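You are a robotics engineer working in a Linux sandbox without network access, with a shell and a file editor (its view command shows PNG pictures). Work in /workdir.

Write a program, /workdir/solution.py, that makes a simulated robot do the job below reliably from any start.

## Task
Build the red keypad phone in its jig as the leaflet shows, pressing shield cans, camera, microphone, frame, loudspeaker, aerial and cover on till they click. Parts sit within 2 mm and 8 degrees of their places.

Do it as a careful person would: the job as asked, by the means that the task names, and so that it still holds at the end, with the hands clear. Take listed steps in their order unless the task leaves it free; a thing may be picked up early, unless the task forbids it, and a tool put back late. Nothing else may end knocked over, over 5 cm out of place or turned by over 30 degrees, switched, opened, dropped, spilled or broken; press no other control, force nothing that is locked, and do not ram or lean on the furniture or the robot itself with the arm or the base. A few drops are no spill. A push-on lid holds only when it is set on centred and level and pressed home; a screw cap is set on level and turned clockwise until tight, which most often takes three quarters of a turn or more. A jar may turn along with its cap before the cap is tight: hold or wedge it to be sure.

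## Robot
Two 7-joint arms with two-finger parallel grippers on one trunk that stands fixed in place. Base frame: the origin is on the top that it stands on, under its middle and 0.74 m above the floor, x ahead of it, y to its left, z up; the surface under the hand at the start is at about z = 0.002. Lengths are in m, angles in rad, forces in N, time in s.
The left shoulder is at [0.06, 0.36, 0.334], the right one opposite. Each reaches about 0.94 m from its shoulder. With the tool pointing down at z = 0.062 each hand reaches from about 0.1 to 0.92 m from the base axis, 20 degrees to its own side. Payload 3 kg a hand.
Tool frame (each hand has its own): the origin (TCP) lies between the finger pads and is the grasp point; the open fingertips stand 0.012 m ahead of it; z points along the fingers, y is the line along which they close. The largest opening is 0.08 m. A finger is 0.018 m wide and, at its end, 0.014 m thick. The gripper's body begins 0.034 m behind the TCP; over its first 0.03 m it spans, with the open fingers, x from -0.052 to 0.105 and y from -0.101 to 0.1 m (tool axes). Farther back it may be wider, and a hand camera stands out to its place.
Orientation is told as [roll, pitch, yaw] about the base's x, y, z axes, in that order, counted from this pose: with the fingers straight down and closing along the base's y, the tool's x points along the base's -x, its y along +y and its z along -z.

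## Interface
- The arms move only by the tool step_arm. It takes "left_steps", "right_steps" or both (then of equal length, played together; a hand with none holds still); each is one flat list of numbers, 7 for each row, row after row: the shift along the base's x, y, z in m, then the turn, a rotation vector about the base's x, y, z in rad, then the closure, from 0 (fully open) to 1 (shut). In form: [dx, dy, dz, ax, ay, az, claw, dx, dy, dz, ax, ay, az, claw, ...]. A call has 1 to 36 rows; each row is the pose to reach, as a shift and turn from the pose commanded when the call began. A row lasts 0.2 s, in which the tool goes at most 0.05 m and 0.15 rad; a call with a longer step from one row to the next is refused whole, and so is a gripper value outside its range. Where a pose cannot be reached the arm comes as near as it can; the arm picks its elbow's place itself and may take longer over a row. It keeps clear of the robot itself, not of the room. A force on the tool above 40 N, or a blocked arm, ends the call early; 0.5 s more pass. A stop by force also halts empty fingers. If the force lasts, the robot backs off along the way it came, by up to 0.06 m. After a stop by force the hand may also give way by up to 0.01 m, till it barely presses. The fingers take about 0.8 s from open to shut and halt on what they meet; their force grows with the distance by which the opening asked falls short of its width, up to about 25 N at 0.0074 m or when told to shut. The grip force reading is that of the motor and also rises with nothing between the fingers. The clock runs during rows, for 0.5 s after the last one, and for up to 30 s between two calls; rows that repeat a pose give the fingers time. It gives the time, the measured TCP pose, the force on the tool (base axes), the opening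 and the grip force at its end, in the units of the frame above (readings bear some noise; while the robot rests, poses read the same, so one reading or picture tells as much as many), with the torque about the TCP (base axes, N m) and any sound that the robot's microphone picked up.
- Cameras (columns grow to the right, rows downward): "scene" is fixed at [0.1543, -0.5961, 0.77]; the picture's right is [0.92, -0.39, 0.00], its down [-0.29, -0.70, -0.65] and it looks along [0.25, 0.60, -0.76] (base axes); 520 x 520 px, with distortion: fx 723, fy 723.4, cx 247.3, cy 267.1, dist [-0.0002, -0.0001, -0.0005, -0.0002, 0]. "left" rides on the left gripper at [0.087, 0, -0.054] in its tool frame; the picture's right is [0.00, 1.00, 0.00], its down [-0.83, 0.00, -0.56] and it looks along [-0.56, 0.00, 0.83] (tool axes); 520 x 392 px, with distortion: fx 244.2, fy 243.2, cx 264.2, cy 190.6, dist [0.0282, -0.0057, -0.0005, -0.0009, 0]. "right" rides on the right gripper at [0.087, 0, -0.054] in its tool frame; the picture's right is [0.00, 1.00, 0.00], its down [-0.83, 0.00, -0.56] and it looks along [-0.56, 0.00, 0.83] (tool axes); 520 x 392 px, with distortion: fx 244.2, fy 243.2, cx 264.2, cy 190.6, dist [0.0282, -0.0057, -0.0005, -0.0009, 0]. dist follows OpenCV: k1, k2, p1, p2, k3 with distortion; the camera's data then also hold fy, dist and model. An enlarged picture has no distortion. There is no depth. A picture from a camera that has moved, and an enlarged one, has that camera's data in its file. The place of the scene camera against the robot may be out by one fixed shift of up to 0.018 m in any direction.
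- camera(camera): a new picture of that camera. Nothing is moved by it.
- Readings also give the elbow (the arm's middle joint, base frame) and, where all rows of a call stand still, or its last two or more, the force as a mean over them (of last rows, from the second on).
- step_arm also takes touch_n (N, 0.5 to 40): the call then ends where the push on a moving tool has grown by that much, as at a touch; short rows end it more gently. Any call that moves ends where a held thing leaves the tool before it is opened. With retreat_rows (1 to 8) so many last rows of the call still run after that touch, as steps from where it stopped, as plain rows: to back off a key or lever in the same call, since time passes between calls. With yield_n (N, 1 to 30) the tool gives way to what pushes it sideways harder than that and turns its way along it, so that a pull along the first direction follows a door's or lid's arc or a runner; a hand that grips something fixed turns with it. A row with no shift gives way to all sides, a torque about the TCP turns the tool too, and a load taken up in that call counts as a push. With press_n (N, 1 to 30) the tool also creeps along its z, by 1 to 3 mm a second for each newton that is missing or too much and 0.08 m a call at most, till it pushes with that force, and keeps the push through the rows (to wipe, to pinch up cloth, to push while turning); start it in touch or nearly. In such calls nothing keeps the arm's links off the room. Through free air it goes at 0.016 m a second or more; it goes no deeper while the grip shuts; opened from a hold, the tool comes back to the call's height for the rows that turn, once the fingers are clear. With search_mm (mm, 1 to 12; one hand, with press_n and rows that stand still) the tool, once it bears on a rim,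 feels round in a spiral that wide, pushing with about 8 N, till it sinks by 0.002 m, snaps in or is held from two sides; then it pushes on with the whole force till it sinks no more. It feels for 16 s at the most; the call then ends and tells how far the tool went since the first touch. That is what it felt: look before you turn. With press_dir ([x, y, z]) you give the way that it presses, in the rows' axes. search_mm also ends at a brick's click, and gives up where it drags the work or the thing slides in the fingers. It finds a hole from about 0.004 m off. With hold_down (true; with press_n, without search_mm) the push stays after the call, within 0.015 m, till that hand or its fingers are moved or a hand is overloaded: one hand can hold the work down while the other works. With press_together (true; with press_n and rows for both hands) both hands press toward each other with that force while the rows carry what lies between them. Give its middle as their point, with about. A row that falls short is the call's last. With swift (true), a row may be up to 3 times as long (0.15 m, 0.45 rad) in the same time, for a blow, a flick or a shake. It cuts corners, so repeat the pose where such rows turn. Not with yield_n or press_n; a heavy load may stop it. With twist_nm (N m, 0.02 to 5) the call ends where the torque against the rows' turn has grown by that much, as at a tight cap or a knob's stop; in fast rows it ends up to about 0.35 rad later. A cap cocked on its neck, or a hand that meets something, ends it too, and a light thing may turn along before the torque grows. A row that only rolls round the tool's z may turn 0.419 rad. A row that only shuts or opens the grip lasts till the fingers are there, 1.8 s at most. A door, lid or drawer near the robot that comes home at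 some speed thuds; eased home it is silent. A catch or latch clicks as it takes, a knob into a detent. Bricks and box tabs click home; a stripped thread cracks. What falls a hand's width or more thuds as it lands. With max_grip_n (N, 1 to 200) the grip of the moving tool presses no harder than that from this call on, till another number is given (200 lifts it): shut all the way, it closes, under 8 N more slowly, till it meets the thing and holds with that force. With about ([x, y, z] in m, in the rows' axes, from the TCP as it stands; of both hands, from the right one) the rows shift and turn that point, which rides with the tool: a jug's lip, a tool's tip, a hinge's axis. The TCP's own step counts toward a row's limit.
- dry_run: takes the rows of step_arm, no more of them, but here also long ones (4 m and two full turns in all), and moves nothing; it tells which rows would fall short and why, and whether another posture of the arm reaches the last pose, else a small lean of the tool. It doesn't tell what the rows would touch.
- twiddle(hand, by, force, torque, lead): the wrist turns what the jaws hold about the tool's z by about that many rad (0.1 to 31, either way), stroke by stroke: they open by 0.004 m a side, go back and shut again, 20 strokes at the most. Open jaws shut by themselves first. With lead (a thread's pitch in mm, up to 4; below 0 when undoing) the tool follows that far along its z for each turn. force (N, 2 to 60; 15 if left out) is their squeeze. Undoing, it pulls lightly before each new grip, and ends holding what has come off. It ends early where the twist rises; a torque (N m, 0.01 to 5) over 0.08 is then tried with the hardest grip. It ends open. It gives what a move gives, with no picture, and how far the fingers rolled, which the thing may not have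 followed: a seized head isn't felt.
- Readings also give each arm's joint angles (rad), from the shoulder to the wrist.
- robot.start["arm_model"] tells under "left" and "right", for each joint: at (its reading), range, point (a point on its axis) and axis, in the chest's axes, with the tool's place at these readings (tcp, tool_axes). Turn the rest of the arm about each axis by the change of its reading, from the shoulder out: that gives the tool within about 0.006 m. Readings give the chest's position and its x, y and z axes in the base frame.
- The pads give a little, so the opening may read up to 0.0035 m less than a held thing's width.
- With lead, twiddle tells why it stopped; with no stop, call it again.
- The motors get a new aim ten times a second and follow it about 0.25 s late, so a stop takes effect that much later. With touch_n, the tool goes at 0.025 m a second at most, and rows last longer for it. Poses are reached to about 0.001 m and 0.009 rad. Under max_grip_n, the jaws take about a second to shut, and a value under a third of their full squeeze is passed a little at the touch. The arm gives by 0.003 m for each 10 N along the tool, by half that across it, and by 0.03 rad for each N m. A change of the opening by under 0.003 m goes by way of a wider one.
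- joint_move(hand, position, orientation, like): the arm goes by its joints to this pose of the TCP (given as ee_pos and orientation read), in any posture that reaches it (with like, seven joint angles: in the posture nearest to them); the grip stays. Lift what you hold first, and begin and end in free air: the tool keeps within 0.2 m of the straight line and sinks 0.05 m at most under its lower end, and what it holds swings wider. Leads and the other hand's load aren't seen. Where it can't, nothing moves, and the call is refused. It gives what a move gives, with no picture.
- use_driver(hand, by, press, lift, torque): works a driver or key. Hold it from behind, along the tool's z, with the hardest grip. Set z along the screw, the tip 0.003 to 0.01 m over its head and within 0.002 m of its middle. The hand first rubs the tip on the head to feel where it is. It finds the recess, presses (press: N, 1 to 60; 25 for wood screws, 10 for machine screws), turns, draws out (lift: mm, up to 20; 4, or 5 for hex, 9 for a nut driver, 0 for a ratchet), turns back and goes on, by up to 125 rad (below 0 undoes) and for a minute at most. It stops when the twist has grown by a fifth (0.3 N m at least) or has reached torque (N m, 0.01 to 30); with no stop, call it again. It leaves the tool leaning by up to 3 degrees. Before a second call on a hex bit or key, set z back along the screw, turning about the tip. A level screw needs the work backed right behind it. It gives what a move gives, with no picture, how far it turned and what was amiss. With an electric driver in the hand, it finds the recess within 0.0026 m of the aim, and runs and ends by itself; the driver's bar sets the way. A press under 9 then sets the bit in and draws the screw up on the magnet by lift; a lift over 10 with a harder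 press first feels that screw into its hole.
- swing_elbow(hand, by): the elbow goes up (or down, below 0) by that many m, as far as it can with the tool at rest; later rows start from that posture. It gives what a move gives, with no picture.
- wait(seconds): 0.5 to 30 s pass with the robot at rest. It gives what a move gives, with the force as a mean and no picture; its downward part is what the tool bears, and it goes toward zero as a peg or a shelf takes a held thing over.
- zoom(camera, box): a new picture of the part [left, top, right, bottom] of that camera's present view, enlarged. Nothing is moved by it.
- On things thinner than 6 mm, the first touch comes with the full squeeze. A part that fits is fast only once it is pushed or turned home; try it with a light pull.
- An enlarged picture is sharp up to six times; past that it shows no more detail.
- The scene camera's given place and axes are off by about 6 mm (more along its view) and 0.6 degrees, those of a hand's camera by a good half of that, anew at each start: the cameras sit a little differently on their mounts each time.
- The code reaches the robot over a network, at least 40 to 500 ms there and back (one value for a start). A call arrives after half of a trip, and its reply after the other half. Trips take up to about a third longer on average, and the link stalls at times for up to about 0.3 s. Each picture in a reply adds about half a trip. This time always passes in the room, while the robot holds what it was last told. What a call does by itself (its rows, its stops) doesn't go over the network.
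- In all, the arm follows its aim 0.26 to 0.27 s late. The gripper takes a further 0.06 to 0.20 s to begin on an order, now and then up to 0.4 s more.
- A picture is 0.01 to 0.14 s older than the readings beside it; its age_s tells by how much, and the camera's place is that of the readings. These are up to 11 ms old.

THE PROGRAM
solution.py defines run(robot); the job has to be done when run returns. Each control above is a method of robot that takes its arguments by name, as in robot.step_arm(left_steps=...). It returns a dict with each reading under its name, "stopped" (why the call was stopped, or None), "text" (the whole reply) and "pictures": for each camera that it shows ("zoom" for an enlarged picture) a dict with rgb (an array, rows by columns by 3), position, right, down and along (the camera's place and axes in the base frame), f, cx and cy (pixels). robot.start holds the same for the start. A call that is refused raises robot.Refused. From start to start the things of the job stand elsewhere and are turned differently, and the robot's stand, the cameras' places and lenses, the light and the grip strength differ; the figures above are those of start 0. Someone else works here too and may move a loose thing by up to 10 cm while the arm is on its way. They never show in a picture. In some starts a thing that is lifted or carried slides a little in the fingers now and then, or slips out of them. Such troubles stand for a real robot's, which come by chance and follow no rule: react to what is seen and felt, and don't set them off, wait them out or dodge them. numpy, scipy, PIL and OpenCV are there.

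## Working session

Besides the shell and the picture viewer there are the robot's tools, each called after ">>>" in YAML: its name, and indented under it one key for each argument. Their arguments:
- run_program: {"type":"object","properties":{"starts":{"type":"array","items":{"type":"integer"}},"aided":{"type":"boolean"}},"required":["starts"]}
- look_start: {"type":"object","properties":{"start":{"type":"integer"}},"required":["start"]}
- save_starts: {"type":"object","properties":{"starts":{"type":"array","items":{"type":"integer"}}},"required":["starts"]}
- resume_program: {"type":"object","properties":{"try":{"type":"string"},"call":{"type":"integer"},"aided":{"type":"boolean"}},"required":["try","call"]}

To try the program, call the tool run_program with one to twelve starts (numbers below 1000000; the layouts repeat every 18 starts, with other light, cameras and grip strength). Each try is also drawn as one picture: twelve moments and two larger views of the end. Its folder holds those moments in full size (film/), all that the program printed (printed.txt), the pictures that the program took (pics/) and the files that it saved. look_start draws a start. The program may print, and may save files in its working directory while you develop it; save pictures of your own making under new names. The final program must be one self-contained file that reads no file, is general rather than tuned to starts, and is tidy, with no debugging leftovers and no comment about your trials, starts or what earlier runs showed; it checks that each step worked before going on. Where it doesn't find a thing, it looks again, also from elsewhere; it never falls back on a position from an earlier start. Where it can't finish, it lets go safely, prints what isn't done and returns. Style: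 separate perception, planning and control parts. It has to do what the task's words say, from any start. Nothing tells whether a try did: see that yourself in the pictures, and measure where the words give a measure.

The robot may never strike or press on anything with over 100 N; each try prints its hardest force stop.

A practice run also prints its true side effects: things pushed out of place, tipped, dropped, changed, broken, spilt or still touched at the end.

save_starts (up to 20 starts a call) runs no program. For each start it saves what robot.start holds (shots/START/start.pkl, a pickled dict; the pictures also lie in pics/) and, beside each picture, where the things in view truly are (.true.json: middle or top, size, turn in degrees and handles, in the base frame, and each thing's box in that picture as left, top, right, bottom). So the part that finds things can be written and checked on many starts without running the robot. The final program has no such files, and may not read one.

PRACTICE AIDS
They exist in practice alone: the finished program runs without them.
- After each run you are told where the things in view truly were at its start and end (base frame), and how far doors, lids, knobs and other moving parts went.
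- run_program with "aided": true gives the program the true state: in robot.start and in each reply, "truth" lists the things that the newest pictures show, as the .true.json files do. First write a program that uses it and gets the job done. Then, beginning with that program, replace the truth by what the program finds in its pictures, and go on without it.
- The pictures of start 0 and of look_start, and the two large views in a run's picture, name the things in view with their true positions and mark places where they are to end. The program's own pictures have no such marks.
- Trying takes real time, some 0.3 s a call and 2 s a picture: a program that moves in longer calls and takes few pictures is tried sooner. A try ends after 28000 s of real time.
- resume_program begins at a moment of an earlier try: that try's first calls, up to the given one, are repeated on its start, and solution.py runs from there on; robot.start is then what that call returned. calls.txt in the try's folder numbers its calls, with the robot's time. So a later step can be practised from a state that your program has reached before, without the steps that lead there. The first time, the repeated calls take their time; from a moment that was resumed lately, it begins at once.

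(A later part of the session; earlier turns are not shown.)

```bash
cd /workdir; cat src/d_find.py | sed -n 110,200p; cat src/b_parts.py
```

```text
    eye = view.camera[:3, 3]
    stretch = (eye[2] - Sheet.PLANE) / (eye[2] - T[2, 3] - model.size[2])
    return Sheet([view], eye + stretch * (T[:3, 3] - eye), stretch * (model.radius + spare), model.radius / 44)


def hunt(model, T, views, cover=()):
    """The pose of a thing that may lie aslant near T, by trying many poses and narrowing down on the best."""
    random = np.random.default_rng(0)
    sheets = [close_sheet(view, model, T, 25) for view in views]
    ray = T[:3, 3] - sheets[0].eye
    spread = np.array([1.0, 1.0, 6.0, 0.35, 0.35, 0.15])
    guesses = random.normal(0, spread, (6000, 6)) + [0, 0, 3, 0, 0, 0]
    for detail, rounds in ((11, (0.4, 0.3, 0.2)), (22, (0.15, 0.1, 0.06))):
        maps = [sheet.maps(model, detail) for sheet in sheets]
        for share in rounds:
            turns = Rotation.from_rotvec(guesses[:, 3:]).as_matrix() @ T[:3, :3]
            places = T[:3, 3] + guesses[:, :3] + guesses[:, 2:3] * [*ray[:2] / ray[2], 0]
            places += model.size[2] * (T[:3, 2] - turns[:, :, 2])
            score = np.prod([sheet.rate(model, m, turns, places) for sheet, m in zip(sheets, maps)], axis=0)
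            best = np.argsort(-score)[:150]
            guesses = np.vstack([guesses[best], np.repeat(guesses[best], 12, 0) + random.normal(0, share * spread, (1800, 6))])
    fits = []
    for i in best[::25]:
        start = pose(places[i])
        start[:3, :3] = turns[i]
        fits.append(fit(model, fit(model, start, views, 1.0, FREE, cover).pose, views, 0.7, FREE, cover))
    return max(fits, key=lambda f: f.score)


def corner_likeness(model, T, view):
    """How well the corners show the thing's colour; it tells which way a cut corner points."""
    body = model.patches[0]
    pixels = view.project(apply(T, np.c_[0.92 * body.outline, np.full(len(body.outline), body.z)]))
    return float(colour_match(view.sample(pixels[None])[0], model.colours[0]).mean())


def measure(model, T, views, cover=()):
    """The pose of a thing near T from two pictures, the steeper one first."""
    result = resolve(model, T, views, cover)
    if model.symmetry == 1 and model.radius < 20:
        turned = fit(model, result.pose @ flat(0, 0, 0, np.pi), views, 0.7, FREE, cover)
        result = max(result, turned, key=lambda f: f.support + corner_likeness(model, f.pose, views[0]))
    if result.support < 0.65 and model.radius < 20:
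        result = max(result, resolve(model, T @ flat(0, 0, 0, np.pi / 2), views, cover), key=lambda f: f.score)
    if result.support < 0.65:
        result = max(result, hunt(model, T, views, cover), key=lambda f: f.score)
    return result


def laid_flat(model, T, views, levels, cover=()):
    """A pose that is level but for noise, fitted as level, and on one of the levels if it is near that."""
    if tilt_of(T) > max(0.025, 0.7 / model.radius):
        return T
    T = fit(model, levelled(T), views, 0.7, UPRIGHT, cover).pose
    rise = min(np.array(levels) - T[2, 3], key=abs)
    return fit(model, along_sight(T, views[-1], rise), views[-1:], 0.7, LEVEL, cover).pose if abs(rise) < 1 else T


def align(model, T, looks, cover):
    """Fits a thing of known height in the last picture of two looks, and shifts the looks till they agree on it."""
    fits = [fit(model, T, views[-1:], 1.5, LEVEL, cover) for views in looks]
    if any(result.support < 0.5 or result.visible < 0.08 for result in fits):
        return T
    agreed = between(fits[0].pose, fits[1].pose, 0.65)
    for result, views in zip(fits, looks):
        for view in views:
            view.tool = agreed @ inverse(result.pose) @ view.tool
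    return agreed


def measure_held(model, view, held):
    """Fits a part in the fingers, in the tool's frame. As they close it may ride up, but hardly across."""
    freedom = np.array([0.2, 1, 3, 0.1, 0.1, 0.3]) if model.radius < 25 else np.array([3, 3, 3, 0.05, 0.05, 0.1])
    fits = []
    for rise, reach in ((0, 1.5), (-1.5, 1.5), (1.5, 1.5), (0, 4)):
        fits.append(fit(model, view.tool @ pose((0, 0, rise)) @ held, [view], reach, freedom, axes=view.tool))
        if fits[-1].support > 0.7:
            break
    best = max(fits, key=lambda f: f.support)
    return replace(best, pose=inverse(view.tool) @ best.pose)


# ======================================================================================
# The build, in the leaflet's order
# ======================================================================================

TABLE_TOP, MAT_TOP, TRAY_TOP = 0.0, 2.0, 6.0
CLICK_RISE = 1.5  # a part lies this much higher before it has clicked
ACROSS, ALONG = 0, 1  # the part's axis along which the fingers close


@dataclass
class Grip:
    axis: int
    tip: float  # height of the fingertips over the part's underside
    shifts: tuple = (0,)  # of the fingers along the gripped sides
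    squeeze: float = 3.0


@dataclass
class Press:
    spot: tuple  # on the part
    axis: int
    force: float  # the most that it bears, in newtons


@dataclass(eq=False)
class Thing:
    name: str
    model: Model
    rest: float = MAT_TOP  # the usual height of its underside
    pose: np.ndarray = None
    leads: list = field(default_factory=list)  # further places where it may be
    hauled: bool = False

    @property
    def place(self):
        return self.pose


@dataclass(eq=False)
class Part(Thing):
    host: Thing = None
    seat: tuple = None  # in the host's frame
    grips: list = None
    press: Press = None
    tray: Thing = None
    placed: bool = False  # let go at its place
    clicked: bool = False
    fitted: bool = False  # seen to be home
    shaken: bool = False  # it may have come loose since
    tries: int = 0
    presses: int = 0  # since it was last set down
    nudges: int = 0
    misses: int = 0  # looks in a row that did not show it clearly
    doubts: int = 0  # such looks at the place where it is now thought to be
    failed_grasps: list = field(default_factory=list)

    @property
    def place(self):
        """Where it belongs."""
        fitted = isinstance(self.host, Part) and self.host.fitted
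        return levelled(self.host.pose if fitted else self.host.place) @ flat(*self.seat)

    @property
    def mouth(self):
        """Where it is let go."""
        return raised(self.place, CLICK_RISE - 0.7 if self.press else 0)


def phone_kit():
    """The jig, the two trays and the parts."""
    jig = Thing("jig", jig_model())
    wide, small = Thing("wide tray", tray_model(236)), Thing("small tray", tray_model(186))
    parts = []

    def add(name, model, tray, host, seat, grips, press=None, on_stand=13.1):
        parts.append(Part(name, model, on_stand if tray else MAT_TOP, host=host, seat=seat, grips=grips, press=press, tray=tray))
        return parts[-1]

    spread = (0, -15, 15, -30, 30)
    shell = add("front shell", shell_model(), None, jig, (0, 0, 10), [Grip(ACROSS, 1.5, spread)])
    add("earpiece", earpiece_model(), small, shell, (0, 54.3, 1.7), [Grip(ACROSS, 0.6, (-4.8, 4.8))])
    add("display", display_model(), wide, shell, (0, 17.1, 1.9), [Grip(ALONG, 0.7), Grip(ACROSS, 0.5)])
    add("keypad", keypad_model(), wide, shell, (0, -38.5, 0.2), [Grip(ACROSS, 2.7), Grip(ALONG, 2.7)])
    board = add("circuit board", board_model(), wide, shell, (0, 0, 5.0), [Grip(ACROSS, -0.5, spread[:3])])
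    add("small shield can", can_model(15, 13, 2.6), small, board, (13.5, 29, 1.1),
        [Grip(ALONG, 0.4), Grip(ACROSS, 0.4)], Press((0, 0, 2.4), ALONG, 14), on_stand=11.3)
    add("large shield can", can_model(24, 20, 2.6), None, board, (-9, 29, 1.1),
        [Grip(ALONG, 0.5, (0, -5, 5)), Grip(ACROSS, 0.5, (0, -5, 5))], Press((0, 0, 2.4), ALONG, 14))
    add("microphone", microphone_model(), small, board, (14, -53, 1.1),
        [Grip(ACROSS, 0, (5, -5)), Grip(ALONG, 0, (5, -5))], Press((0, 0, 2.3), ACROSS, 12))
    add("camera", camera_model(), small, board, (0, 50, 1.1),
        [Grip(ACROSS, 1), Grip(ALONG, 1)], Press((0, 0, 5.7), ACROSS, 12))
    frame = add("inner frame", frame_model(), None, board, (0, 0, 1.1),
                [Grip(ACROSS, 2.5, spread)], Press((0, -1, 3.8), ACROSS, 18))
    add("aerial", aerial_model(), small, frame, (0, -54.7, 3.8),
        [Grip(ALONG, 1.6), Grip(ACROSS, 1.6)], Press((0, 0, 4.1), ACROSS, 5))
    add("vibration motor", motor_model(), small, frame, (14.7, 20, 3.8), [Grip(ALONG, 0.4)])
    add("loudspeaker", loudspeaker_model(), small, frame, (-8, 26, 3.8),
        [Grip(ALONG, 1.6), Grip(ACROSS, 1.6)], Press((0, 0, 5.3), ALONG, 10))
    add("SIM card", sim_model(), small, frame, (0, -22, 2.6),
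        [Grip(ALONG, -1.2, squeeze=2), Grip(ACROSS, -3, squeeze=2)])
    add("torch", torch_model(), small, frame, (15, 54, 3.8), [Grip(ACROSS, 2.8), Grip(ALONG, 2.8)])
    add("earphone jack", jack_model(), small, frame, (-15.4, 52.4, 3.8), [Grip(ACROSS, 2.5), Grip(ALONG, 2.5)])
    add("battery", battery_model(), None, frame, (0, -19.1, 3.8), [Grip(ACROSS, 3.3), Grip(ALONG, 3.3)])
    add("back cover", cover_model(), None, shell, (0, 0, 7.5),
        [Grip(ACROSS, 4, spread)], Press((0, 0, 10.7), ALONG, 25))
    return jig, [wide, small], parts
```

```bash
cd /workdir; cat src/d_survey.py
```

```text
# ======================================================================================
# Perception: the bench
# ======================================================================================

TALLEST, LEAFLET_SLOPE = 275.0, 1.38


def is_marking(model, T, view, others):
    """Whether what looks like the thing at T has rather the colours that another one bears there."""
    points = apply(T, model.face_points)
    seen = view.sample(view.project(points)[None], 1.0)[0]
    own = colour_match(seen, model.colours[model.face_owners]).mean()
    for other, place in others:
        labels = other.label_at(apply(inverse(place), points))
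        if other.radius > model.radius and np.mean(colour_match(seen, other.colours[labels]) * other.known[labels]) > own + 0.05:
            return True
    return False


def sightings(model, sheets, rest, enough=0.6, others=()):
    """The places where the pictures may show the thing, as (score, pose), the likeliest first."""
    found = []
    for sheet in list(sheets):
        for match, T in sheet.search(model, rest, 3):
            views = [view for view in sheet.views if view.sees(model.rim(T)).mean() > 0.1]
            if views and match > 0.25:
                result = fit(model, T, views, 1.5 + model.radius / 20)
                found.append((match * result.score / (1 + 2 * is_marking(model, result.pose, views[0], others)), result.pose))
        if any(score > enough for score, _ in found):
            sheets.insert(0, sheets.pop(sheets.index(sheet)))
            break
    return sorted(found, key=lambda sighting: -sighting[0])


def locate(model, thought, view):
    """The merit and pose of the best match for a thing that lies a short way at most from where it is thought to."""
    as_thought = fit(model, thought, [view])
    leads = sightings(model, [close_sheet(view, model, thought, 16)], thought[2, 3])
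    merit, T = max([(as_thought.score**3, as_thought.pose), *leads], key=lambda lead: lead[0])
    return merit, model.turned_to(T, yaw_of(thought))


def apart(A, B):
    return np.linalg.norm(A[:2, 3] - B[:2, 3])


def is_low(rgb):
    """Nothing tall on the bench is blue or green."""
    return is_green(rgb) | ((rgb[..., 2] > 1.6 * rgb[..., 0]) & (rgb[..., 2] > 60))


def beyond(model, T, points):
    """How far the points lie outside the thing's outline, seen from above; negative inside."""
    local = (points[..., :2] - T[:2, 3]) @ levelled(T)[:2, :2]
    return np.max(np.abs(local) - model.size[:2] / 2, axis=-1)


def covers(model, T, points, margin=0.0):
    return beyond(model, T, points) < margin


def top_of(model, T):
    return T[2, 3] + model.size[2] + model.radius * np.sin(tilt_of(T))


class Ground:
    """Where the mats lie, where they are bare, and what stands tall on them."""

    CELL = 2.5
    CORNER = np.array([0.0, -1000.0])
    SHAPE = (400, 800)

    def __init__(self, views):
        self.views = views
        xy = np.moveaxis(np.indices(self.SHAPE), 0, -1) * self.CELL + self.CORNER
        self.points = np.dstack([xy, np.full(self.SHAPE, MAT_TOP)])
        self.blue, self.green = (self._large_areas(test) for test in (is_blue, is_green))
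        self.blue_mat, self.green_mat = self._hull(self.blue), self._hull(self.green)

    def _large_areas(self, test):
        seen = np.any([view.shows(test, self.points) for view in self.views], axis=0)
        labels, _ = label(binary_opening(seen, iterations=2))
        return (labels > 0) & (np.bincount(labels.ravel())[labels] * self.CELL**2 > 9000)

    def _hull(self, cells):
        hull = np.zeros(self.SHAPE, np.uint8)
        if cells.any():
            cv2.fillConvexPoly(hull, cv2.convexHull(np.int32(np.argwhere(cells)[:, ::-1])), 1)
        return hull > 0

    def cell_of(self, points):
        cells = np.round((points[..., :2] - self.CORNER) / self.CELL).astype(int)
        return tuple(np.moveaxis(np.clip(cells, 0, np.array(self.SHAPE) - 1), -1, 0))

    def height_at(self, points):
        cells = self.cell_of(points)
        return MAT_TOP * (self.blue_mat[cells] | self.green_mat[cells])

    def tall_things(self, flat_things, where):
        """Heights at the points of all that hides the mats and is not known to be flat."""
        blue_zone, green_zone = (np.maximum.accumulate(mat, axis=0) for mat in (self.blue_mat, self.green_mat))
        green_zone = np.maximum.accumulate(green_zone[:, ::-1], axis=1)[:, ::-1]
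        hidden = (blue_zone | green_zone) & ~self.blue & ~self.green
        for model, T in flat_things:
            hidden &= ~covers(model, T, self.points, 6)
        hidden = binary_opening(hidden, iterations=4)
        ahead = np.cumsum(hidden, axis=0)
        depth = (ahead - np.maximum.accumulate(ahead * ~hidden, axis=0)) * self.CELL
        limit = np.where(blue_zone, np.minimum(LEAFLET_SLOPE * depth, TALLEST), TALLEST * hidden)
        heights = limit[self.cell_of(where)]
        for z in np.arange(TALLEST, 20, -15):
            points = np.dstack([where, np.full(heights.shape, z)])
            past = [view.shows(is_low, points) for view in self.views]
            heights[np.any(past, axis=0) & (heights > z)] = z
        return heights


class Bench:
    """What is known of the things on the bench."""

    def __init__(self):
        self.jig, self.trays, self.parts = phone_kit()
        self.ground = None
        self.stands = []  # the pedestals that the parts have left

    def loose(self):
        return [part for part in self.parts if not part.fitted]

    def things(self, but=()):
        known = [thing for thing in [self.jig, *self.trays, *self.parts] if thing.pose is not None]
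        return [(thing.model, thing.pose) for thing in known if thing not in but] + self.stands

    def neighbours(self, part, T):
        """The other parts that may hide some of this one at T."""
        return [(other.model, other.pose) for other in self.parts if other is not part and other.pose is not None
                and apart(other.pose, T) < other.model.radius + part.model.radius + 8]

    def close_to(self, part, T):
        """The stray parts that the fingers may meet when they go for this one at T."""
        return [other for other in self.parts if other is not part and other.pose is not None and not other.placed
                and not self.stands_on_tray(other) and covers(other.model, other.pose, part.model.rim(T), 18).any()]

    def find_jig(self, sheets):
        leads = sightings(self.jig.model, sheets, MAT_TOP)
        if leads and leads[0][0] > 0.4:
            self.jig.pose = self.jig.model.turned_to(leads[0][1], -np.pi / 2)
        return self.jig.pose is not None

    def find_part(self, part, sheets, least):
        """Takes the best sighting that is at least this good. Of poses that look alike, it keeps the part's own."""
        leads = [T for score, T in sightings(part.model, sheets, part.rest, others=self.things(but=[part])) if score > least]
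        if leads:
            yaw = -np.pi / 2 if part.pose is None else yaw_of(part.pose)
            part.leads = [T for i, T in enumerate(leads) if all(apart(T, before) > 12 for before in leads[:i])][:4]
            part.leads = [part.model.turned_to(T, yaw) for T in part.leads]
            part.pose = part.leads.pop(0)
        return bool(leads)

    def find_trays(self, sheets):
        for tray in self.trays:
            own = [part.pose[:3, 3] for part in self.loose() if part.tray is tray and part.pose is not None]
            leads = [(score * covers(tray.model, T, np.reshape(own, (-1, 3)), -8).sum(), T)
                     for score, T in sightings(tray.model, sheets, MAT_TOP, enough=1.0)]
            score, T = max(leads, key=lambda lead: lead[0], default=(0, None))
            if score > 0.2 * max(len(own), 1):
                tray.pose = tray.model.turned_to(T, -np.pi / 2)

    def take_stock(self, sheets):
        for part in self.parts:
            self.find_part(part, sheets, 0.25)
        self.find_trays(sheets)
        for part in self.parts:
            if part.pose is not None and part.tray and part.tray.pose is not None:
                part.pose = part.model.turned_to(part.pose, yaw_of(part.tray.pose))

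    @staticmethod
    def stands_on_tray(part):
        tray = part.tray
        return (tray is not None and tray.pose is not None and abs(part.pose[2, 3] - part.rest) < 2
                and covers(tray.model, tray.pose, part.pose[:3, 3]))

    def move_with_load(self, carrier, T):
        """Notes that a tray or the jig has gone to T, and with it all that lies on it."""
        def moved_on(place):
            return T @ inverse(carrier.pose) @ place if covers(carrier.model, carrier.pose, place[:3, 3]) else place

        self.stands = [(model, moved_on(place)) for model, place in self.stands]
        for part in self.parts:
            part.pose = None if part.pose is None else moved_on(part.pose)
        carrier.pose = T

    def blocker(self, part):
        """A stray part that lies on this one or on the jig."""
        for other in self.parts:
            if other is not part and other.pose is not None and not other.placed and (other.model.radius < 40 or other.tries):
                rim = other.model.rim(other.pose)
                on_part = other.model.radius < part.model.radius and covers(part.model, part.pose, rim, 3).any()
                if on_part or covers(self.jig.model, self.jig.pose, rim, -1).any():
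                    return other
        return None

    def laid_after(self, part):
        return [(other.model, other.place) for other in self.parts[self.parts.index(part) + 1:] if other.placed]

    def shake(self):
        """Notes that the fitted parts that still lie open to view have to be checked again."""
        for part in self.parts:
            if part.fitted:
                depths = depths_in(self.laid_after(part), self.ground, apply(part.pose, part.model.face_points))
                part.shaken = np.mean(depths < 0) > 0.35
        for part in self.parts:
            part.fitted &= not part.shaken

    def measure_hosts(self, part, looks):
        """Fits the parts that carry others anew, as they shift a little under each press."""
        if part.model.radius > 60:
            align(self.jig.model, self.jig.pose, looks, self.neighbours(self.jig, self.jig.pose) + [(part.model, part.place)])
            return
        part.host.pose = align(part.host.model, part.host.pose, looks, self.neighbours(part.host, part.host.pose))
        log("   host", part.host.name, desc(inverse(self.jig.pose) @ part.host.pose))
        for other in self.parts:
            if other.fitted and other.model.radius < 60:
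                other.pose = other.place
            elif other.fitted and other is not part.host and any(guest.host is other for guest in self.loose()):
                result = fit(other.model, other.pose, [views[-1] for views in looks], 1.0, LEVEL, self.neighbours(other, other.pose))
                log("   host", other.name, desc(inverse(self.jig.pose) @ result.pose), "sup %.2f vis %.2f" % (result.support, result.visible))
                if result.support > 0.5 and result.visible > 0.08:
                    other.pose = between(other.pose, result.pose, 0.6)

    def drop(self, part):
        """Takes a part that was lost in the air to lie on what is under it."""
        T = levelled(part.pose)
        part.pose = at_height(T, np.median(self.heights_under(part, T)))

    def heights_under(self, part, T):
        return depths_in(self.things(but=[part]), self.ground, part.model.rim(T) * [1, 1, 0])


def misfit(part):
    """How far the part's outline lies from its place: sideways, and upward."""
    T = part.model.turned_to(part.pose, yaw_of(part.place))
    off = part.model.rim(T) - part.model.rim(part.place)
    return np.linalg.norm(off.mean(0)[:2]) + part.model.radius * abs(wrap(yaw_of(T) - yaw_of(part.place))) / 2, off[:, 2].max()


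def lies_in_place(part):
    """Whether the part is in its pocket, or, if it has yet to click, in the pocket's mouth."""
    sideways, up = misfit(part)
    if part.press:
        return sideways < (3.0 if part.clicked else 1.7) and up < CLICK_RISE + 1.4
    return max(sideways, up) < 1.2 + 0.25 * min(part.nudges, 2)


def lies_near_place(part):
    sideways, up = misfit(part)
    return sideways < 3.5 and up < 5
```

```bash
cd /workdir; sed -n 95,276p src/c_see.py
```

```text
LEVEL = np.array([50, 50, 1e-3, 1e-5, 1e-5, 1.0])  # how far a fit may go: shift along and turn about x, y, z
UPRIGHT = np.array([50, 50, 50, 1e-5, 1e-5, 1.0])
FREE = np.array([50, 50, 50, 1.0, 1.0, 1.0])


class Trace:
    """The strength of the picture's edges along short lines across a model's visible edges."""

    HALF = 14
    FAINT = 0.025

    def __init__(self, model, T, view, reach, cover=()):
        eye = view.camera[:3, 3]
        points = apply(T, model.points)
        seen = view.sees(points) & ~model.hides(model.points, apply(inverse(T), eye))
        for other, place in cover:
            seen &= ~other.hides(apply(inverse(place), points), apply(inverse(place), eye))
        self.view, self.index, points = view, np.flatnonzero(seen), points[seen]
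        self.pixels = view.project(points)
        outward = model.normals[seen] @ T[:3, :3].T
        along = unit(view.project(points + 0.1 * np.cross(T[:3, 2], outward)) - self.pixels)
        self.across = along[:, ::-1] * [1, -1]
        self.across *= np.sign(np.sum(self.across * (view.project(points + 0.1 * outward) - self.pixels), 1))[:, None]
        self.pixel_size = view.pixel_size(T[:3, 3])
        self.step = max(0.7, reach / self.pixel_size / (self.HALF - 3))
        self.offsets = np.arange(-self.HALF, self.HALF + 1) * self.step
        local = apply(inverse(view.camera), points)
        slope = np.c_[self.across * view.focal, -np.sum(self.across * (self.pixels - view.centre), 1)] / local[:, 2:]
        slope = slope @ view.camera[:3, :3].T
        self.jacobian = np.c_[slope, np.cross(points - T[:3, 3], slope)]
        self.strength = np.zeros((len(points), len(self.offsets)))
        if len(points):
            lines = self.pixels[:, None] + self.across[:, None] * self.offsets[:, None]
            sideways = np.array([-1.5, 0, 1.5])[:, None, None, None] * self.step * along[:, None]
            taps = view.sample((lines + sideways).reshape(-1, len(self.offsets), 2), 0.5 * self.step)
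            gradient = gaussian_filter1d(taps.reshape(3, *lines.shape[:2], 3).mean(0), 1.0, axis=1, order=1)
            contrast = model.contrasts[seen][:, None]
            signed = np.maximum(-np.sum(gradient * contrast, -1), 0)
            self.strength = np.where(contrast.any(-1), signed, np.linalg.norm(gradient, axis=-1))

    def peaks(self):
        """Per line, 0 to 1 at each local peak of the edge strength, and 0 elsewhere."""
        s = self.strength
        peak = (s >= np.roll(s, 1, 1)) & (s > np.roll(s, -1, 1))
        peak[:, [0, -1]] = False
        return peak * s**2 / (s**2 + self.FAINT**2) * np.sqrt(s / (s.max(1, keepdims=True, initial=0) + 1e-9))

    def nearest(self, window):
        """Per line, the offset in pixels and the weight of the best edge within about the window."""
        spread = max(window / self.pixel_size, 1.5)
        merit = self.peaks() * np.exp(-0.5 * (self.offsets / spread) ** 2)
        rows, best = np.arange(len(merit)), np.clip(merit.argmax(1), 1, 2 * self.HALF - 1)
        before, here, after = (self.strength[rows, best + k] for k in (-1, 0, 1))
        between_steps = np.clip((before - after) / (2 * (before - 2 * here + after) - 1e-9), -0.5, 0.5)
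        return self.offsets[best] + between_steps * self.step, merit[rows, best]


def moved(T, change):
    """T shifted and turned about its own origin, in base axes."""
    out = pose(turn=change[3:]) @ T
    out[:3, 3] = T[:3, 3] + change[:3]
    return out


def sweep(model, T, views, reach, cover=()):
    """The best pose on a grid of shifts and turns within the thing's own plane."""
    steps = np.linspace(-reach, reach, 11)
    turns = steps * min(1 / model.radius, 0.2 / reach) if model.symmetry else [0.0]
    grid = np.array(list(itertools.product(steps, steps, turns)))
    changes = np.c_[grid[:, :2] @ T[:3, :2].T, grid[:, 2:] * T[:3, 2]]
    score = -1e-3 * np.linalg.norm(grid, axis=1)
    for view in views:
        trace = Trace(model, T, view, 1.3 * reach, cover)
        merit = gaussian_filter1d(trace.peaks(), 1.2, axis=1, mode="constant")
        cells = np.round(changes @ trace.jacobian.T / trace.step).astype(int) + trace.HALF
        score += merit[np.arange(len(merit)), np.clip(cells, 0, 2 * trace.HALF)].sum(1)
    return moved(T, changes[score.argmax()])


@dataclass
class Fit:
    pose: np.ndarray
    support: float  # share of the visible edges that the pictures show
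    likeness: float  # share of the visible faces that have their colour
    visible: float  # share of the edges in view

    @property
    def score(self):
        return self.support * self.likeness


def fit(model, T, views, reach=3.0, freedom=LEVEL, cover=(), axes=np.eye(4)):
    """Refines a pose that is out by up to about reach. The freedom is given along the axes."""
    start, spin = T, np.kron(np.eye(2), axes[:3, :3])
    stiffness = spin @ np.diag((freedom * [1, 1, 1, 1, 1, 1 if model.symmetry else 1e-3]) ** -2) @ spin.T
    while reach > 0.7:
        T = sweep(model, T, views, reach, cover)
        reach /= 3
    for window in (0.7, 0.5, 0.35, 0.25):
        rows, targets, weights = [], [], []
        for view in views:
            trace = Trace(model, T, view, 2.5 * window, cover)
            offsets, merit = trace.nearest(window)
            noise = max(0.25, 0.8 * trace.pixel_size) / trace.pixel_size
            rows.append(trace.jacobian / noise), targets.append(offsets / noise), weights.append(merit)
        rows, targets, weights = np.vstack(rows), np.concatenate(targets), np.concatenate(weights)
        gone = np.r_[T[:3, 3] - start[:3, 3], rotvec(T @ inverse(start))]
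        change = np.zeros(6)
        for _ in range(4):
            w = weights / (1 + (targets - rows @ change) ** 2) / 4
            change = np.linalg.solve(rows.T * w @ rows + stiffness, rows.T * w @ targets - stiffness @ gone)
        T = moved(T, change)
    visible = len(weights) / len(model.points) / len(views)
    return Fit(T, float(weights.mean()) if len(weights) else 0.0, likeness(model, T, views, cover), visible)


def colour_match(seen, expected):
    """0 to 1: how alike two log colours are. Brightness counts for little."""
    difference = seen - expected
    brightness = difference.mean(-1)
    tint = difference - brightness[..., None]
    return 1 / (1 + (np.sum(tint**2, -1) / 0.25**2 + brightness**2 / 0.6**2) ** 2 / 4)


def likeness(model, T, views, cover=()):
    matches = []
    points = apply(T, model.face_points)
    for view in views:
        eye = view.camera[:3, 3]
        seen = view.sees(points) & ~model.hides(model.face_points, apply(inverse(T), eye))
        for other, place in cover:
            seen &= ~other.hides(apply(inverse(place), points), apply(inverse(place), eye))
        if seen.any():
            colours = view.sample(view.project(points[seen])[None], 1.0)[0]
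            matches.append(colour_match(colours, model.colours[model.face_owners[seen]]))
    return float(np.concatenate(matches).mean()) if matches else 0.0


def along_sight(T, view, rise):
    """T moved along the line of sight until it is higher by the rise."""
    ray = T[:3, 3] - view.camera[:3, 3]
    return shifted(T, ray * rise / ray[2])


def resolve(model, T, views, cover=(), heights=(0, -4, 4, -8, 8, -12, 12)):
    """The pose from several pictures, given one that suits the first but may be at a wrong height or slope."""
    starts = [along_sight(T, views[0], h) for h in heights if -3 < T[2, 3] + h < 32]
    fits = []
    for start in starts or [T]:
        fits.append(fit(model, fit(model, start, views, 2.0, UPRIGHT, cover).pose, views, 0.7, FREE, cover))
        if fits[-1].support > 0.75:
            break
    return max(fits, key=lambda f: f.score)


def calibrate(model, T, views):
    """Sets the mount and the focal length of the camera by pictures of a thing whose height is known."""
    eye, height = views[0].eye, T[2, 3]

    def place(unknowns):
        eye.mount, eye.focal_gain = NOMINAL_MOUNT @ pose(unknowns[:3], unknowns[3:6]), 1 + unknowns[6]
        return flat(*unknowns[7:9], height, unknowns[9])

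    def misses(unknowns):
        there = place(unknowns)
        out = [w * np.sum(across * (view.project(apply(there, points)) - pixels), 1)
               for view, points, pixels, across, w in edges]
        return np.concatenate([*out, unknowns[:7] / [8, 8, 8, 0.02, 0.02, 0.02, 0.004]])

    unknowns = np.r_[np.zeros(7), T[:2, 3], yaw_of(T)]
    for reach, rises in ((8.0, (0, -2.5, 2.5, -5, 5, -7.5, 7.5)), (2.0, (0, -1.5, 1.5)), (0.7, (0,))):
        edges, T = [], place(unknowns)
        for view in views:
            alone = max((fit(model, along_sight(T, view, rise), [view], reach, UPRIGHT) for rise in rises),
                        key=lambda f: f.support)
            trace = Trace(model, alone.pose, view, 0.7)
            offsets, merit = trace.nearest(0.3)
            pixels = trace.pixels + trace.across * offsets[:, None]
            weight = merit * trace.pixel_size / 0.25 * (alone.support > 0.55)
            edges.append((view, model.points[trace.index], pixels, trace.across, weight))
        unknowns = least_squares(misses, unknowns, loss="soft_l1", x_scale="jac").x
    return fit(model, place(unknowns), views, 0.7)
```

```bash
cd /workdir; cat tmp/t14.py; grep -n "def microphone_model" -A14 src/b_models.py; grep -n "def camera_model" -A12 src/b_models.py; sed -n 1,200p src/f_task.py
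```

```text
import glob,re,collections,numpy as np
R=collections.defaultdict(list); H=collections.defaultdict(list)
for f in sorted(glob.glob('runs/04[0157]*/printed.txt')+glob.glob('runs/05[457]*/printed.txt')):
    last={}; h=np.zeros(6); pend=False
    for l in open(f):
        n=[float(x) for x in re.findall(r'-?\d+\.\d*(?:e-?\d+)?',l)]
        if l.startswith('   before grip'): h=np.zeros(6); pend=True
        if l.startswith('   held'): h+=n[:6]
        m=re.match(r'   RESULT (.*?) \[',l)
        if m and n[-2]*n[-1]>.35:
            last[m[1]]=n[:6]
            if pend: H[m[1]].append([*h,*n[:6]]); pend=False
    for k,v in last.items(): R[k].append(v)
np.set_printoptions(precision=1,suppress=True,linewidth=200)
for k,v in R.items():
    v=np.array(v); h=np.array(H[k])
    print('%-17s n%d max|final|'%(k,len(v)),np.abs(v).max(0),' held sd',h[:,:6].std(0),'corr yaw %.2f'%np.corrcoef(h[:,5],h[:,11])[0,1], 'first yaw sd %.1f'%h[:,11].std())
198:def microphone_model():
199-    return Model([Patch(box(0, 0, 7, 7, 0.9), 2.1, (58, 96, 144), foot=0), Patch(disc(0, 0, 4.35), 2.3, GOLD)],
200-                 symmetry=4)
201-
202-
203-def camera_model():
204-    return Model([Patch(box(0, 0, 8.4, 8.4, 0.4), 3.6, BLACK, foot=0), Patch(disc(0, 0, 6.4), 5.6, BLACK),
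205-                  Patch(disc(0, 0, 3.2), 5.7, (40, 60, 95))], symmetry=4)
206-
207-
208-def frame_model():
209-    rims = [(box(-15.4, 52.4, 10, 16, 2), box(-15.4, 52.4, 7.8, 13.8, 1), 6.3),
210-            (box(15, 54, 13, 12, 2), box(15, 54, 10.8, 9.8, 1), 6.3),
211-            (disc(-8, 26, 27.1), disc(-8, 26, 24.6), 6.4), (disc(14.7, 20, 12.9), disc(14.7, 20, 10.8), 5.5),
212-            (box(0, -19.1, 43.2, 58.2, 2.5), box(0, -19.1, 40.8, 55.8, 1), 6.4),
203:def camera_model():
204-    return Model([Patch(box(0, 0, 8.4, 8.4, 0.4), 3.6, BLACK, foot=0), Patch(disc(0, 0, 6.4), 5.6, BLACK),
205-                  Patch(disc(0, 0, 3.2), 5.7, (40, 60, 95))], symmetry=4)
206-
207-
208-def frame_model():
209-    rims = [(box(-15.4, 52.4, 10, 16, 2), box(-15.4, 52.4, 7.8, 13.8, 1), 6.3),
210-            (box(15, 54, 13, 12, 2), box(15, 54, 10.8, 9.8, 1), 6.3),
211-            (disc(-8, 26, 27.1), disc(-8, 26, 24.6), 6.4), (disc(14.7, 20, 12.9), disc(14.7, 20, 10.8), 5.5),
212-            (box(0, -19.1, 43.2, 58.2, 2.5), box(0, -19.1, 40.8, 55.8, 1), 6.4),
213-            (box(0, -54.7, 42.8, 12, 2), box(0, -54.7, 40.8, 9.9, 1), 5.5)]
214-    return Model(
215-        [Patch(box(0, 0, 50, 124, 3), 6.3, BLACK, foot=0.1), Patch(box(0, 0, 47.4, 121.6, 2), 3.8, BLACK, lip=6.9)]
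# ======================================================================================
# Planning: grasps
# ======================================================================================

FULL_OPENING, HALF_FINGER = 80.2, 8.9
SPARE = 5.0  # by which the open fingers are wider than the part
NEAR_BASE = 162.0  # nearer than this to an arm's base, a part is hard to grip
RAKE_RUN_UP = 22.0  # the hand comes in low from this far out, as an arm's base widens higher up
HAUL = 32.0  # how far a tray may be drawn out


def finger_points(narrow, wide):
    """The undersides of both fingertips, over a range of openings, in the tool's frame."""
    x = np.linspace(-HALF_FINGER, HALF_FINGER, 19)
    y = np.arange(narrow / 2, wide / 2 + 14.2, 0.7)
    x, y = (grid.ravel() for grid in np.meshgrid(x, np.r_[-y, y]))
    return np.c_[x, y, np.full(len(x), TIP)]


def depths_in(things, ground, points):
    """How deep the points lie under the top of the things or the ground; negative where they are clear."""
    depths = ground.height_at(points) - points[:, 2]
    for model, T in things:
        if np.linalg.norm(T[:2, 3] - points[0, :2]) < model.radius + 130:
            local = apply(inverse(T), points)
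            depths = np.maximum(depths, model.height_at(local) - local[:, 2])
    return depths


def depth_in(things, ground, points):
    return depths_in(things, ground, points).max()


def backed(T, distance):
    return shifted(T, -distance * T[:3, 2])


def hover(T, height=TRAVEL_HEIGHT):
    return at_height(backed(T, 10), max(height, T[2, 3] + 8))


def carrying_height(things, points, tools):
    """The height of the TCP at which the points, in the frame of each of the tool poses, pass over all things."""
    top = max(top_of(model, T) for model, T in things)
    return max(top, 18) + 5 - min((points @ T[2, :3]).min() for T in tools)


def turned_about(point, turn):
    return pose(point) @ pose(turn=turn) @ pose(-np.array(point))


def leaned(T, lean, inset=2.0):
    """The tool's pose T, leaned so that a point near the fingertips' lower corner takes the place of their middle.

    A positive lean lifts the camera; a negative one draws the back of the hand away.
    """
    return T @ pose((0, 0, TIP), (0, lean, 0)) @ pose((np.clip(lean / 0.3, -1, 1) * (HALF_FINGER - inset), 0, -TIP))


@dataclass
class Grasp:
    grip: Grip
    width: float
    opening: float
    turn: float  # by which a symmetric part is taken round
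    hold: np.ndarray  # the tool's pose on the turned part, once that is in the fingers
    skew: np.ndarray  # from there to the tool's pose while the fingers close
    cost: float
    hand: object = None
    onward: tuple = ()  # the tool poses over and at the goal
    grounded: bool = False  # the part is so thin that the fingertips must touch what it lies on

    @property
    def squeeze(self):
        """By how much the opening asked for falls short of the width; the fingers are never told to shut."""
        return min(self.grip.squeeze, self.width - 4.3)

    def tool_at(self, T):
        return T @ flat(0, 0, 0, self.turn) @ self.hold @ self.skew


def tool_on(grip, shift, tip, flip):
    """The tool's pose square on a part, with the fingertips at the height tip."""
    if grip.axis == ACROSS:
        return tool_down(0, shift, tip + TIP, flip + np.pi / 2)
    return tool_down(shift, 0, tip + TIP, flip)


def fitting_grasps(part):
    """The ways to hold a part for fitting it. Skewed ones keep the hand's body off a thing beside the part."""
    symmetry = part.model.symmetry or 8
    for (rank, grip), step, flip in itertools.product(enumerate(part.grips), range(symmetry), (0, np.pi)):
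        width, turn = part.model.size[grip.axis], 2 * np.pi * step / symmetry
        for shift in grip.shifts:
            hold = tool_on(grip, shift, grip.tip, flip)
            dislike = (abs(shift) - abs(grip.shifts[0])) / 10 + 3 * rank + 5 * bool(step and part.tray)
            yield Grasp(grip, width, width + SPARE, turn, hold, np.eye(4), dislike)
            yield Grasp(grip, width, width + SPARE / 2, turn, hold, np.eye(4), dislike + 3)
            for side, roll in itertools.product((-1, 1), (0, 0.05, 0.1)) if part.model.radius > 60 else ():
                skew = turned_about((0, 0, TIP), (side * roll, 0, 0)) @ pose((0, side * (37.5 - width / 2), 0))
                yield Grasp(grip, width, FULL_OPENING, turn, hold, skew, dislike + 2 + 20 * roll)
        hold = leaned(tool_on(grip, 0, grip.tip, flip), -0.3)
        yield Grasp(grip, width, width + SPARE, turn, hold, np.eye(4), 3 * rank + 5 * bool(step and part.tray) + 4)


def leaning_grasps(part):
    """Further ways, for a part that lies aslant or out of easy reach. They only serve to lay it on the mat."""
    for grip, flip in itertools.product(part.grips, (0, np.pi)):
        width, length = part.model.size[[grip.axis, 1 - grip.axis]]
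        x, y, z = -(part.pose @ tool_on(grip, 0, 0, flip))[2, :3]
        roll, pitch = -np.arcsin(y), np.arctan2(x, z)  # these would set the tool upright
        leans = np.r_[np.radians([0, -15, 15, -26, 30, -34, 44, 48, 52]), [pitch, pitch / 2] if abs(pitch) > 0.04 else []]
        shifts = (0, -length / 3, length / 3) if length > 15 or tilt_of(part.pose) > 0.04 else (0,)
        for shift, lean, share in itertools.product(shifts, leans, (0, 0.5, 1) if abs(roll) > 0.04 else (0,)):
            hold = leaned(tool_on(grip, shift, min(part.model.size[2] - 4.5, 1), flip), lean)
            dislike = 1 + 4 * abs(lean - pitch) + 12 * abs(share * roll) + abs(shift) / 5
            yield Grasp(grip, width, width + SPARE + 1, 0.0, hold, turned_about((0, 0, TIP), (share * roll, 0, 0)), dislike)


def pad_contact(model, axis, tool):
    """The area of the pad that meets less of the part; the tool's pose is in the part's frame."""
    length, height = model.size[1 - axis], model.patches[0].z
    sides = np.mgrid[-1:1:2j, -length / 2 + 0.25:length / 2:0.5, 0.1:height:0.2].reshape(3, 2, -1).T
    sides[..., 0] *= model.size[axis] / 2
    x, _, z = apply(inverse(tool), sides[..., [axis, 1 - axis, 2]]).T
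    return 0.1 * np.sum((np.abs(x) < HALF_FINGER) & (z < TIP) & (z > -5.3), axis=1).min()


def make_room(part, grasp, T, things, ground):
    """Raises the grasp until the fingers clear all round the part at T. Tells how much of a full hold is left."""
    tool = grasp.tool_at(T)
    depth = depth_in(things, ground, apply(tool, finger_points(grasp.width, grasp.opening + 1)))
    grasp.grounded = part.model.patches[0].z < 2 and depth > -0.3
    lift = depth - 0.1 if grasp.grounded else max(0, depth + 0.3)
    ample = min(part.model.size[1 - grasp.grip.axis], 14) * min(part.model.patches[0].z, 2.2)
    full = np.clip(pad_contact(part.model, grasp.grip.axis, grasp.hold @ grasp.skew), 0.7 * ample, ample)
    grasp.hold = raised(grasp.hold, lift / T[2, 2])
    share = min(1, pad_contact(part.model, grasp.grip.axis, grasp.hold @ grasp.skew) / full)
    grasp.cost += 0.3 * lift + 10 * (1 - share)
    grasp.cost += sum(4 for failed in part.failed_grasps if np.abs(failed - tool)[:3, :3].max() < 0.2)
    return share


def release_pose(part, grasp, held, T, things, ground):
    """Where the tool lets go of a part that is to lie at T; held is the part's pose in the tool's frame."""
    exact = T @ inverse(held)
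    turn = rotvec(exact @ inverse(levelled_tool(exact)))
    lean = tilt_of(grasp.hold @ FINGERS_DOWN)
    limit = max(0.35, lean - 0.3) if part.model.radius > 20 or lean > 0.1 else 0.0
    tool = pose(turn=turn * min(1, limit / (np.linalg.norm(turn) + 1e-9))) @ levelled_tool(exact)
    tool = shifted(tool, T[:3, 3] - (tool @ held)[:3, 3])
    outline = part.model.patches[0].outline
    sag = T[2, 3] - apply(tool @ held, np.c_[outline, 0 * outline[:, 0]])[:, 2].min()
    depth = depth_in(things, ground, apply(tool, finger_points(grasp.width, grasp.width + SPARE)))
    return raised(tool, max(depth, sag - 0.5) + 0.5)


def best_grasp(part, start, goal, hands, things, ground, leaning=False):
    """The cheapest grasp that takes the part from start to goal; None if there is none. The goal may be None."""
    best, bound = None, 30.0
    grasps = [*fitting_grasps(part), *(leaning_grasps(part) if leaning else ())]
    grasps = [grasp for grasp in grasps if make_room(part, grasp, start, things, ground) > (0.2 if leaning else 0.65)]
    for grasp in sorted(grasps, key=lambda grasp: grasp.cost):
        if grasp.cost >= bound:
            break
        tool = grasp.tool_at(start)
        if goal is not None:
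            release = release_pose(part, grasp, inverse(grasp.hold), goal, things, ground)
            grasp.onward = hover(release), release
            grasp.cost += 0.6 * ((release @ inverse(grasp.hold))[2, 3] - goal[2, 3])
        for hand in hands:
            cost = grasp.cost + hand.reluctance
            cost += hand.planner.effort([hover(tool), tool], grasp.onward) if cost < bound else 0
            if cost < bound:
                best, bound = replace(grasp, hand=hand, cost=cost), cost
    return best


def roomier_place(part, things, ground):
    """The nearest pose to which a hemmed-in part can be slid so that the fingers get round it; None if there is none."""
    things = [(model, T) for model, T in things if apart(T, part.pose) < model.radius + part.model.radius + 50]
    foot = part.model.rim(flat(0, 0, 0.8))
    steps = np.mgrid[-24:25:1.5, -24:25:1.5, -1.6:1.61:0.1].reshape(3, -1).T
    steps = steps[np.argsort(np.linalg.norm(steps * [1, 1, 10], axis=1))]
    for spare in (SPARE + 6, SPARE + 1.5):
        fingers = [apply(tool_on(grip, 0, max(grip.tip, 0.8), 0), finger_points(width, width + spare)[::2])
                   for grip in part.grips for width in [part.model.size[grip.axis]]]
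        for x, y, turn in steps:
            T = levelled(part.pose) @ flat(x, y, 0, turn)
            if (all(depth_in(things, ground, apply(between(levelled(part.pose), T, share), foot)) < 0 for share in (1, 0.5))
                    and any(depth_in(things, ground, apply(T, points)) < 0 for points in fingers)):
                return T
    return None


def fingertip_on(hands, spot, axis, things, ground):
    """A hand and its way to just over a spot, for setting the shut fingers on it.

    They stand side by side along the axis, or at need in another way that keeps them clear of the things.
    """
```

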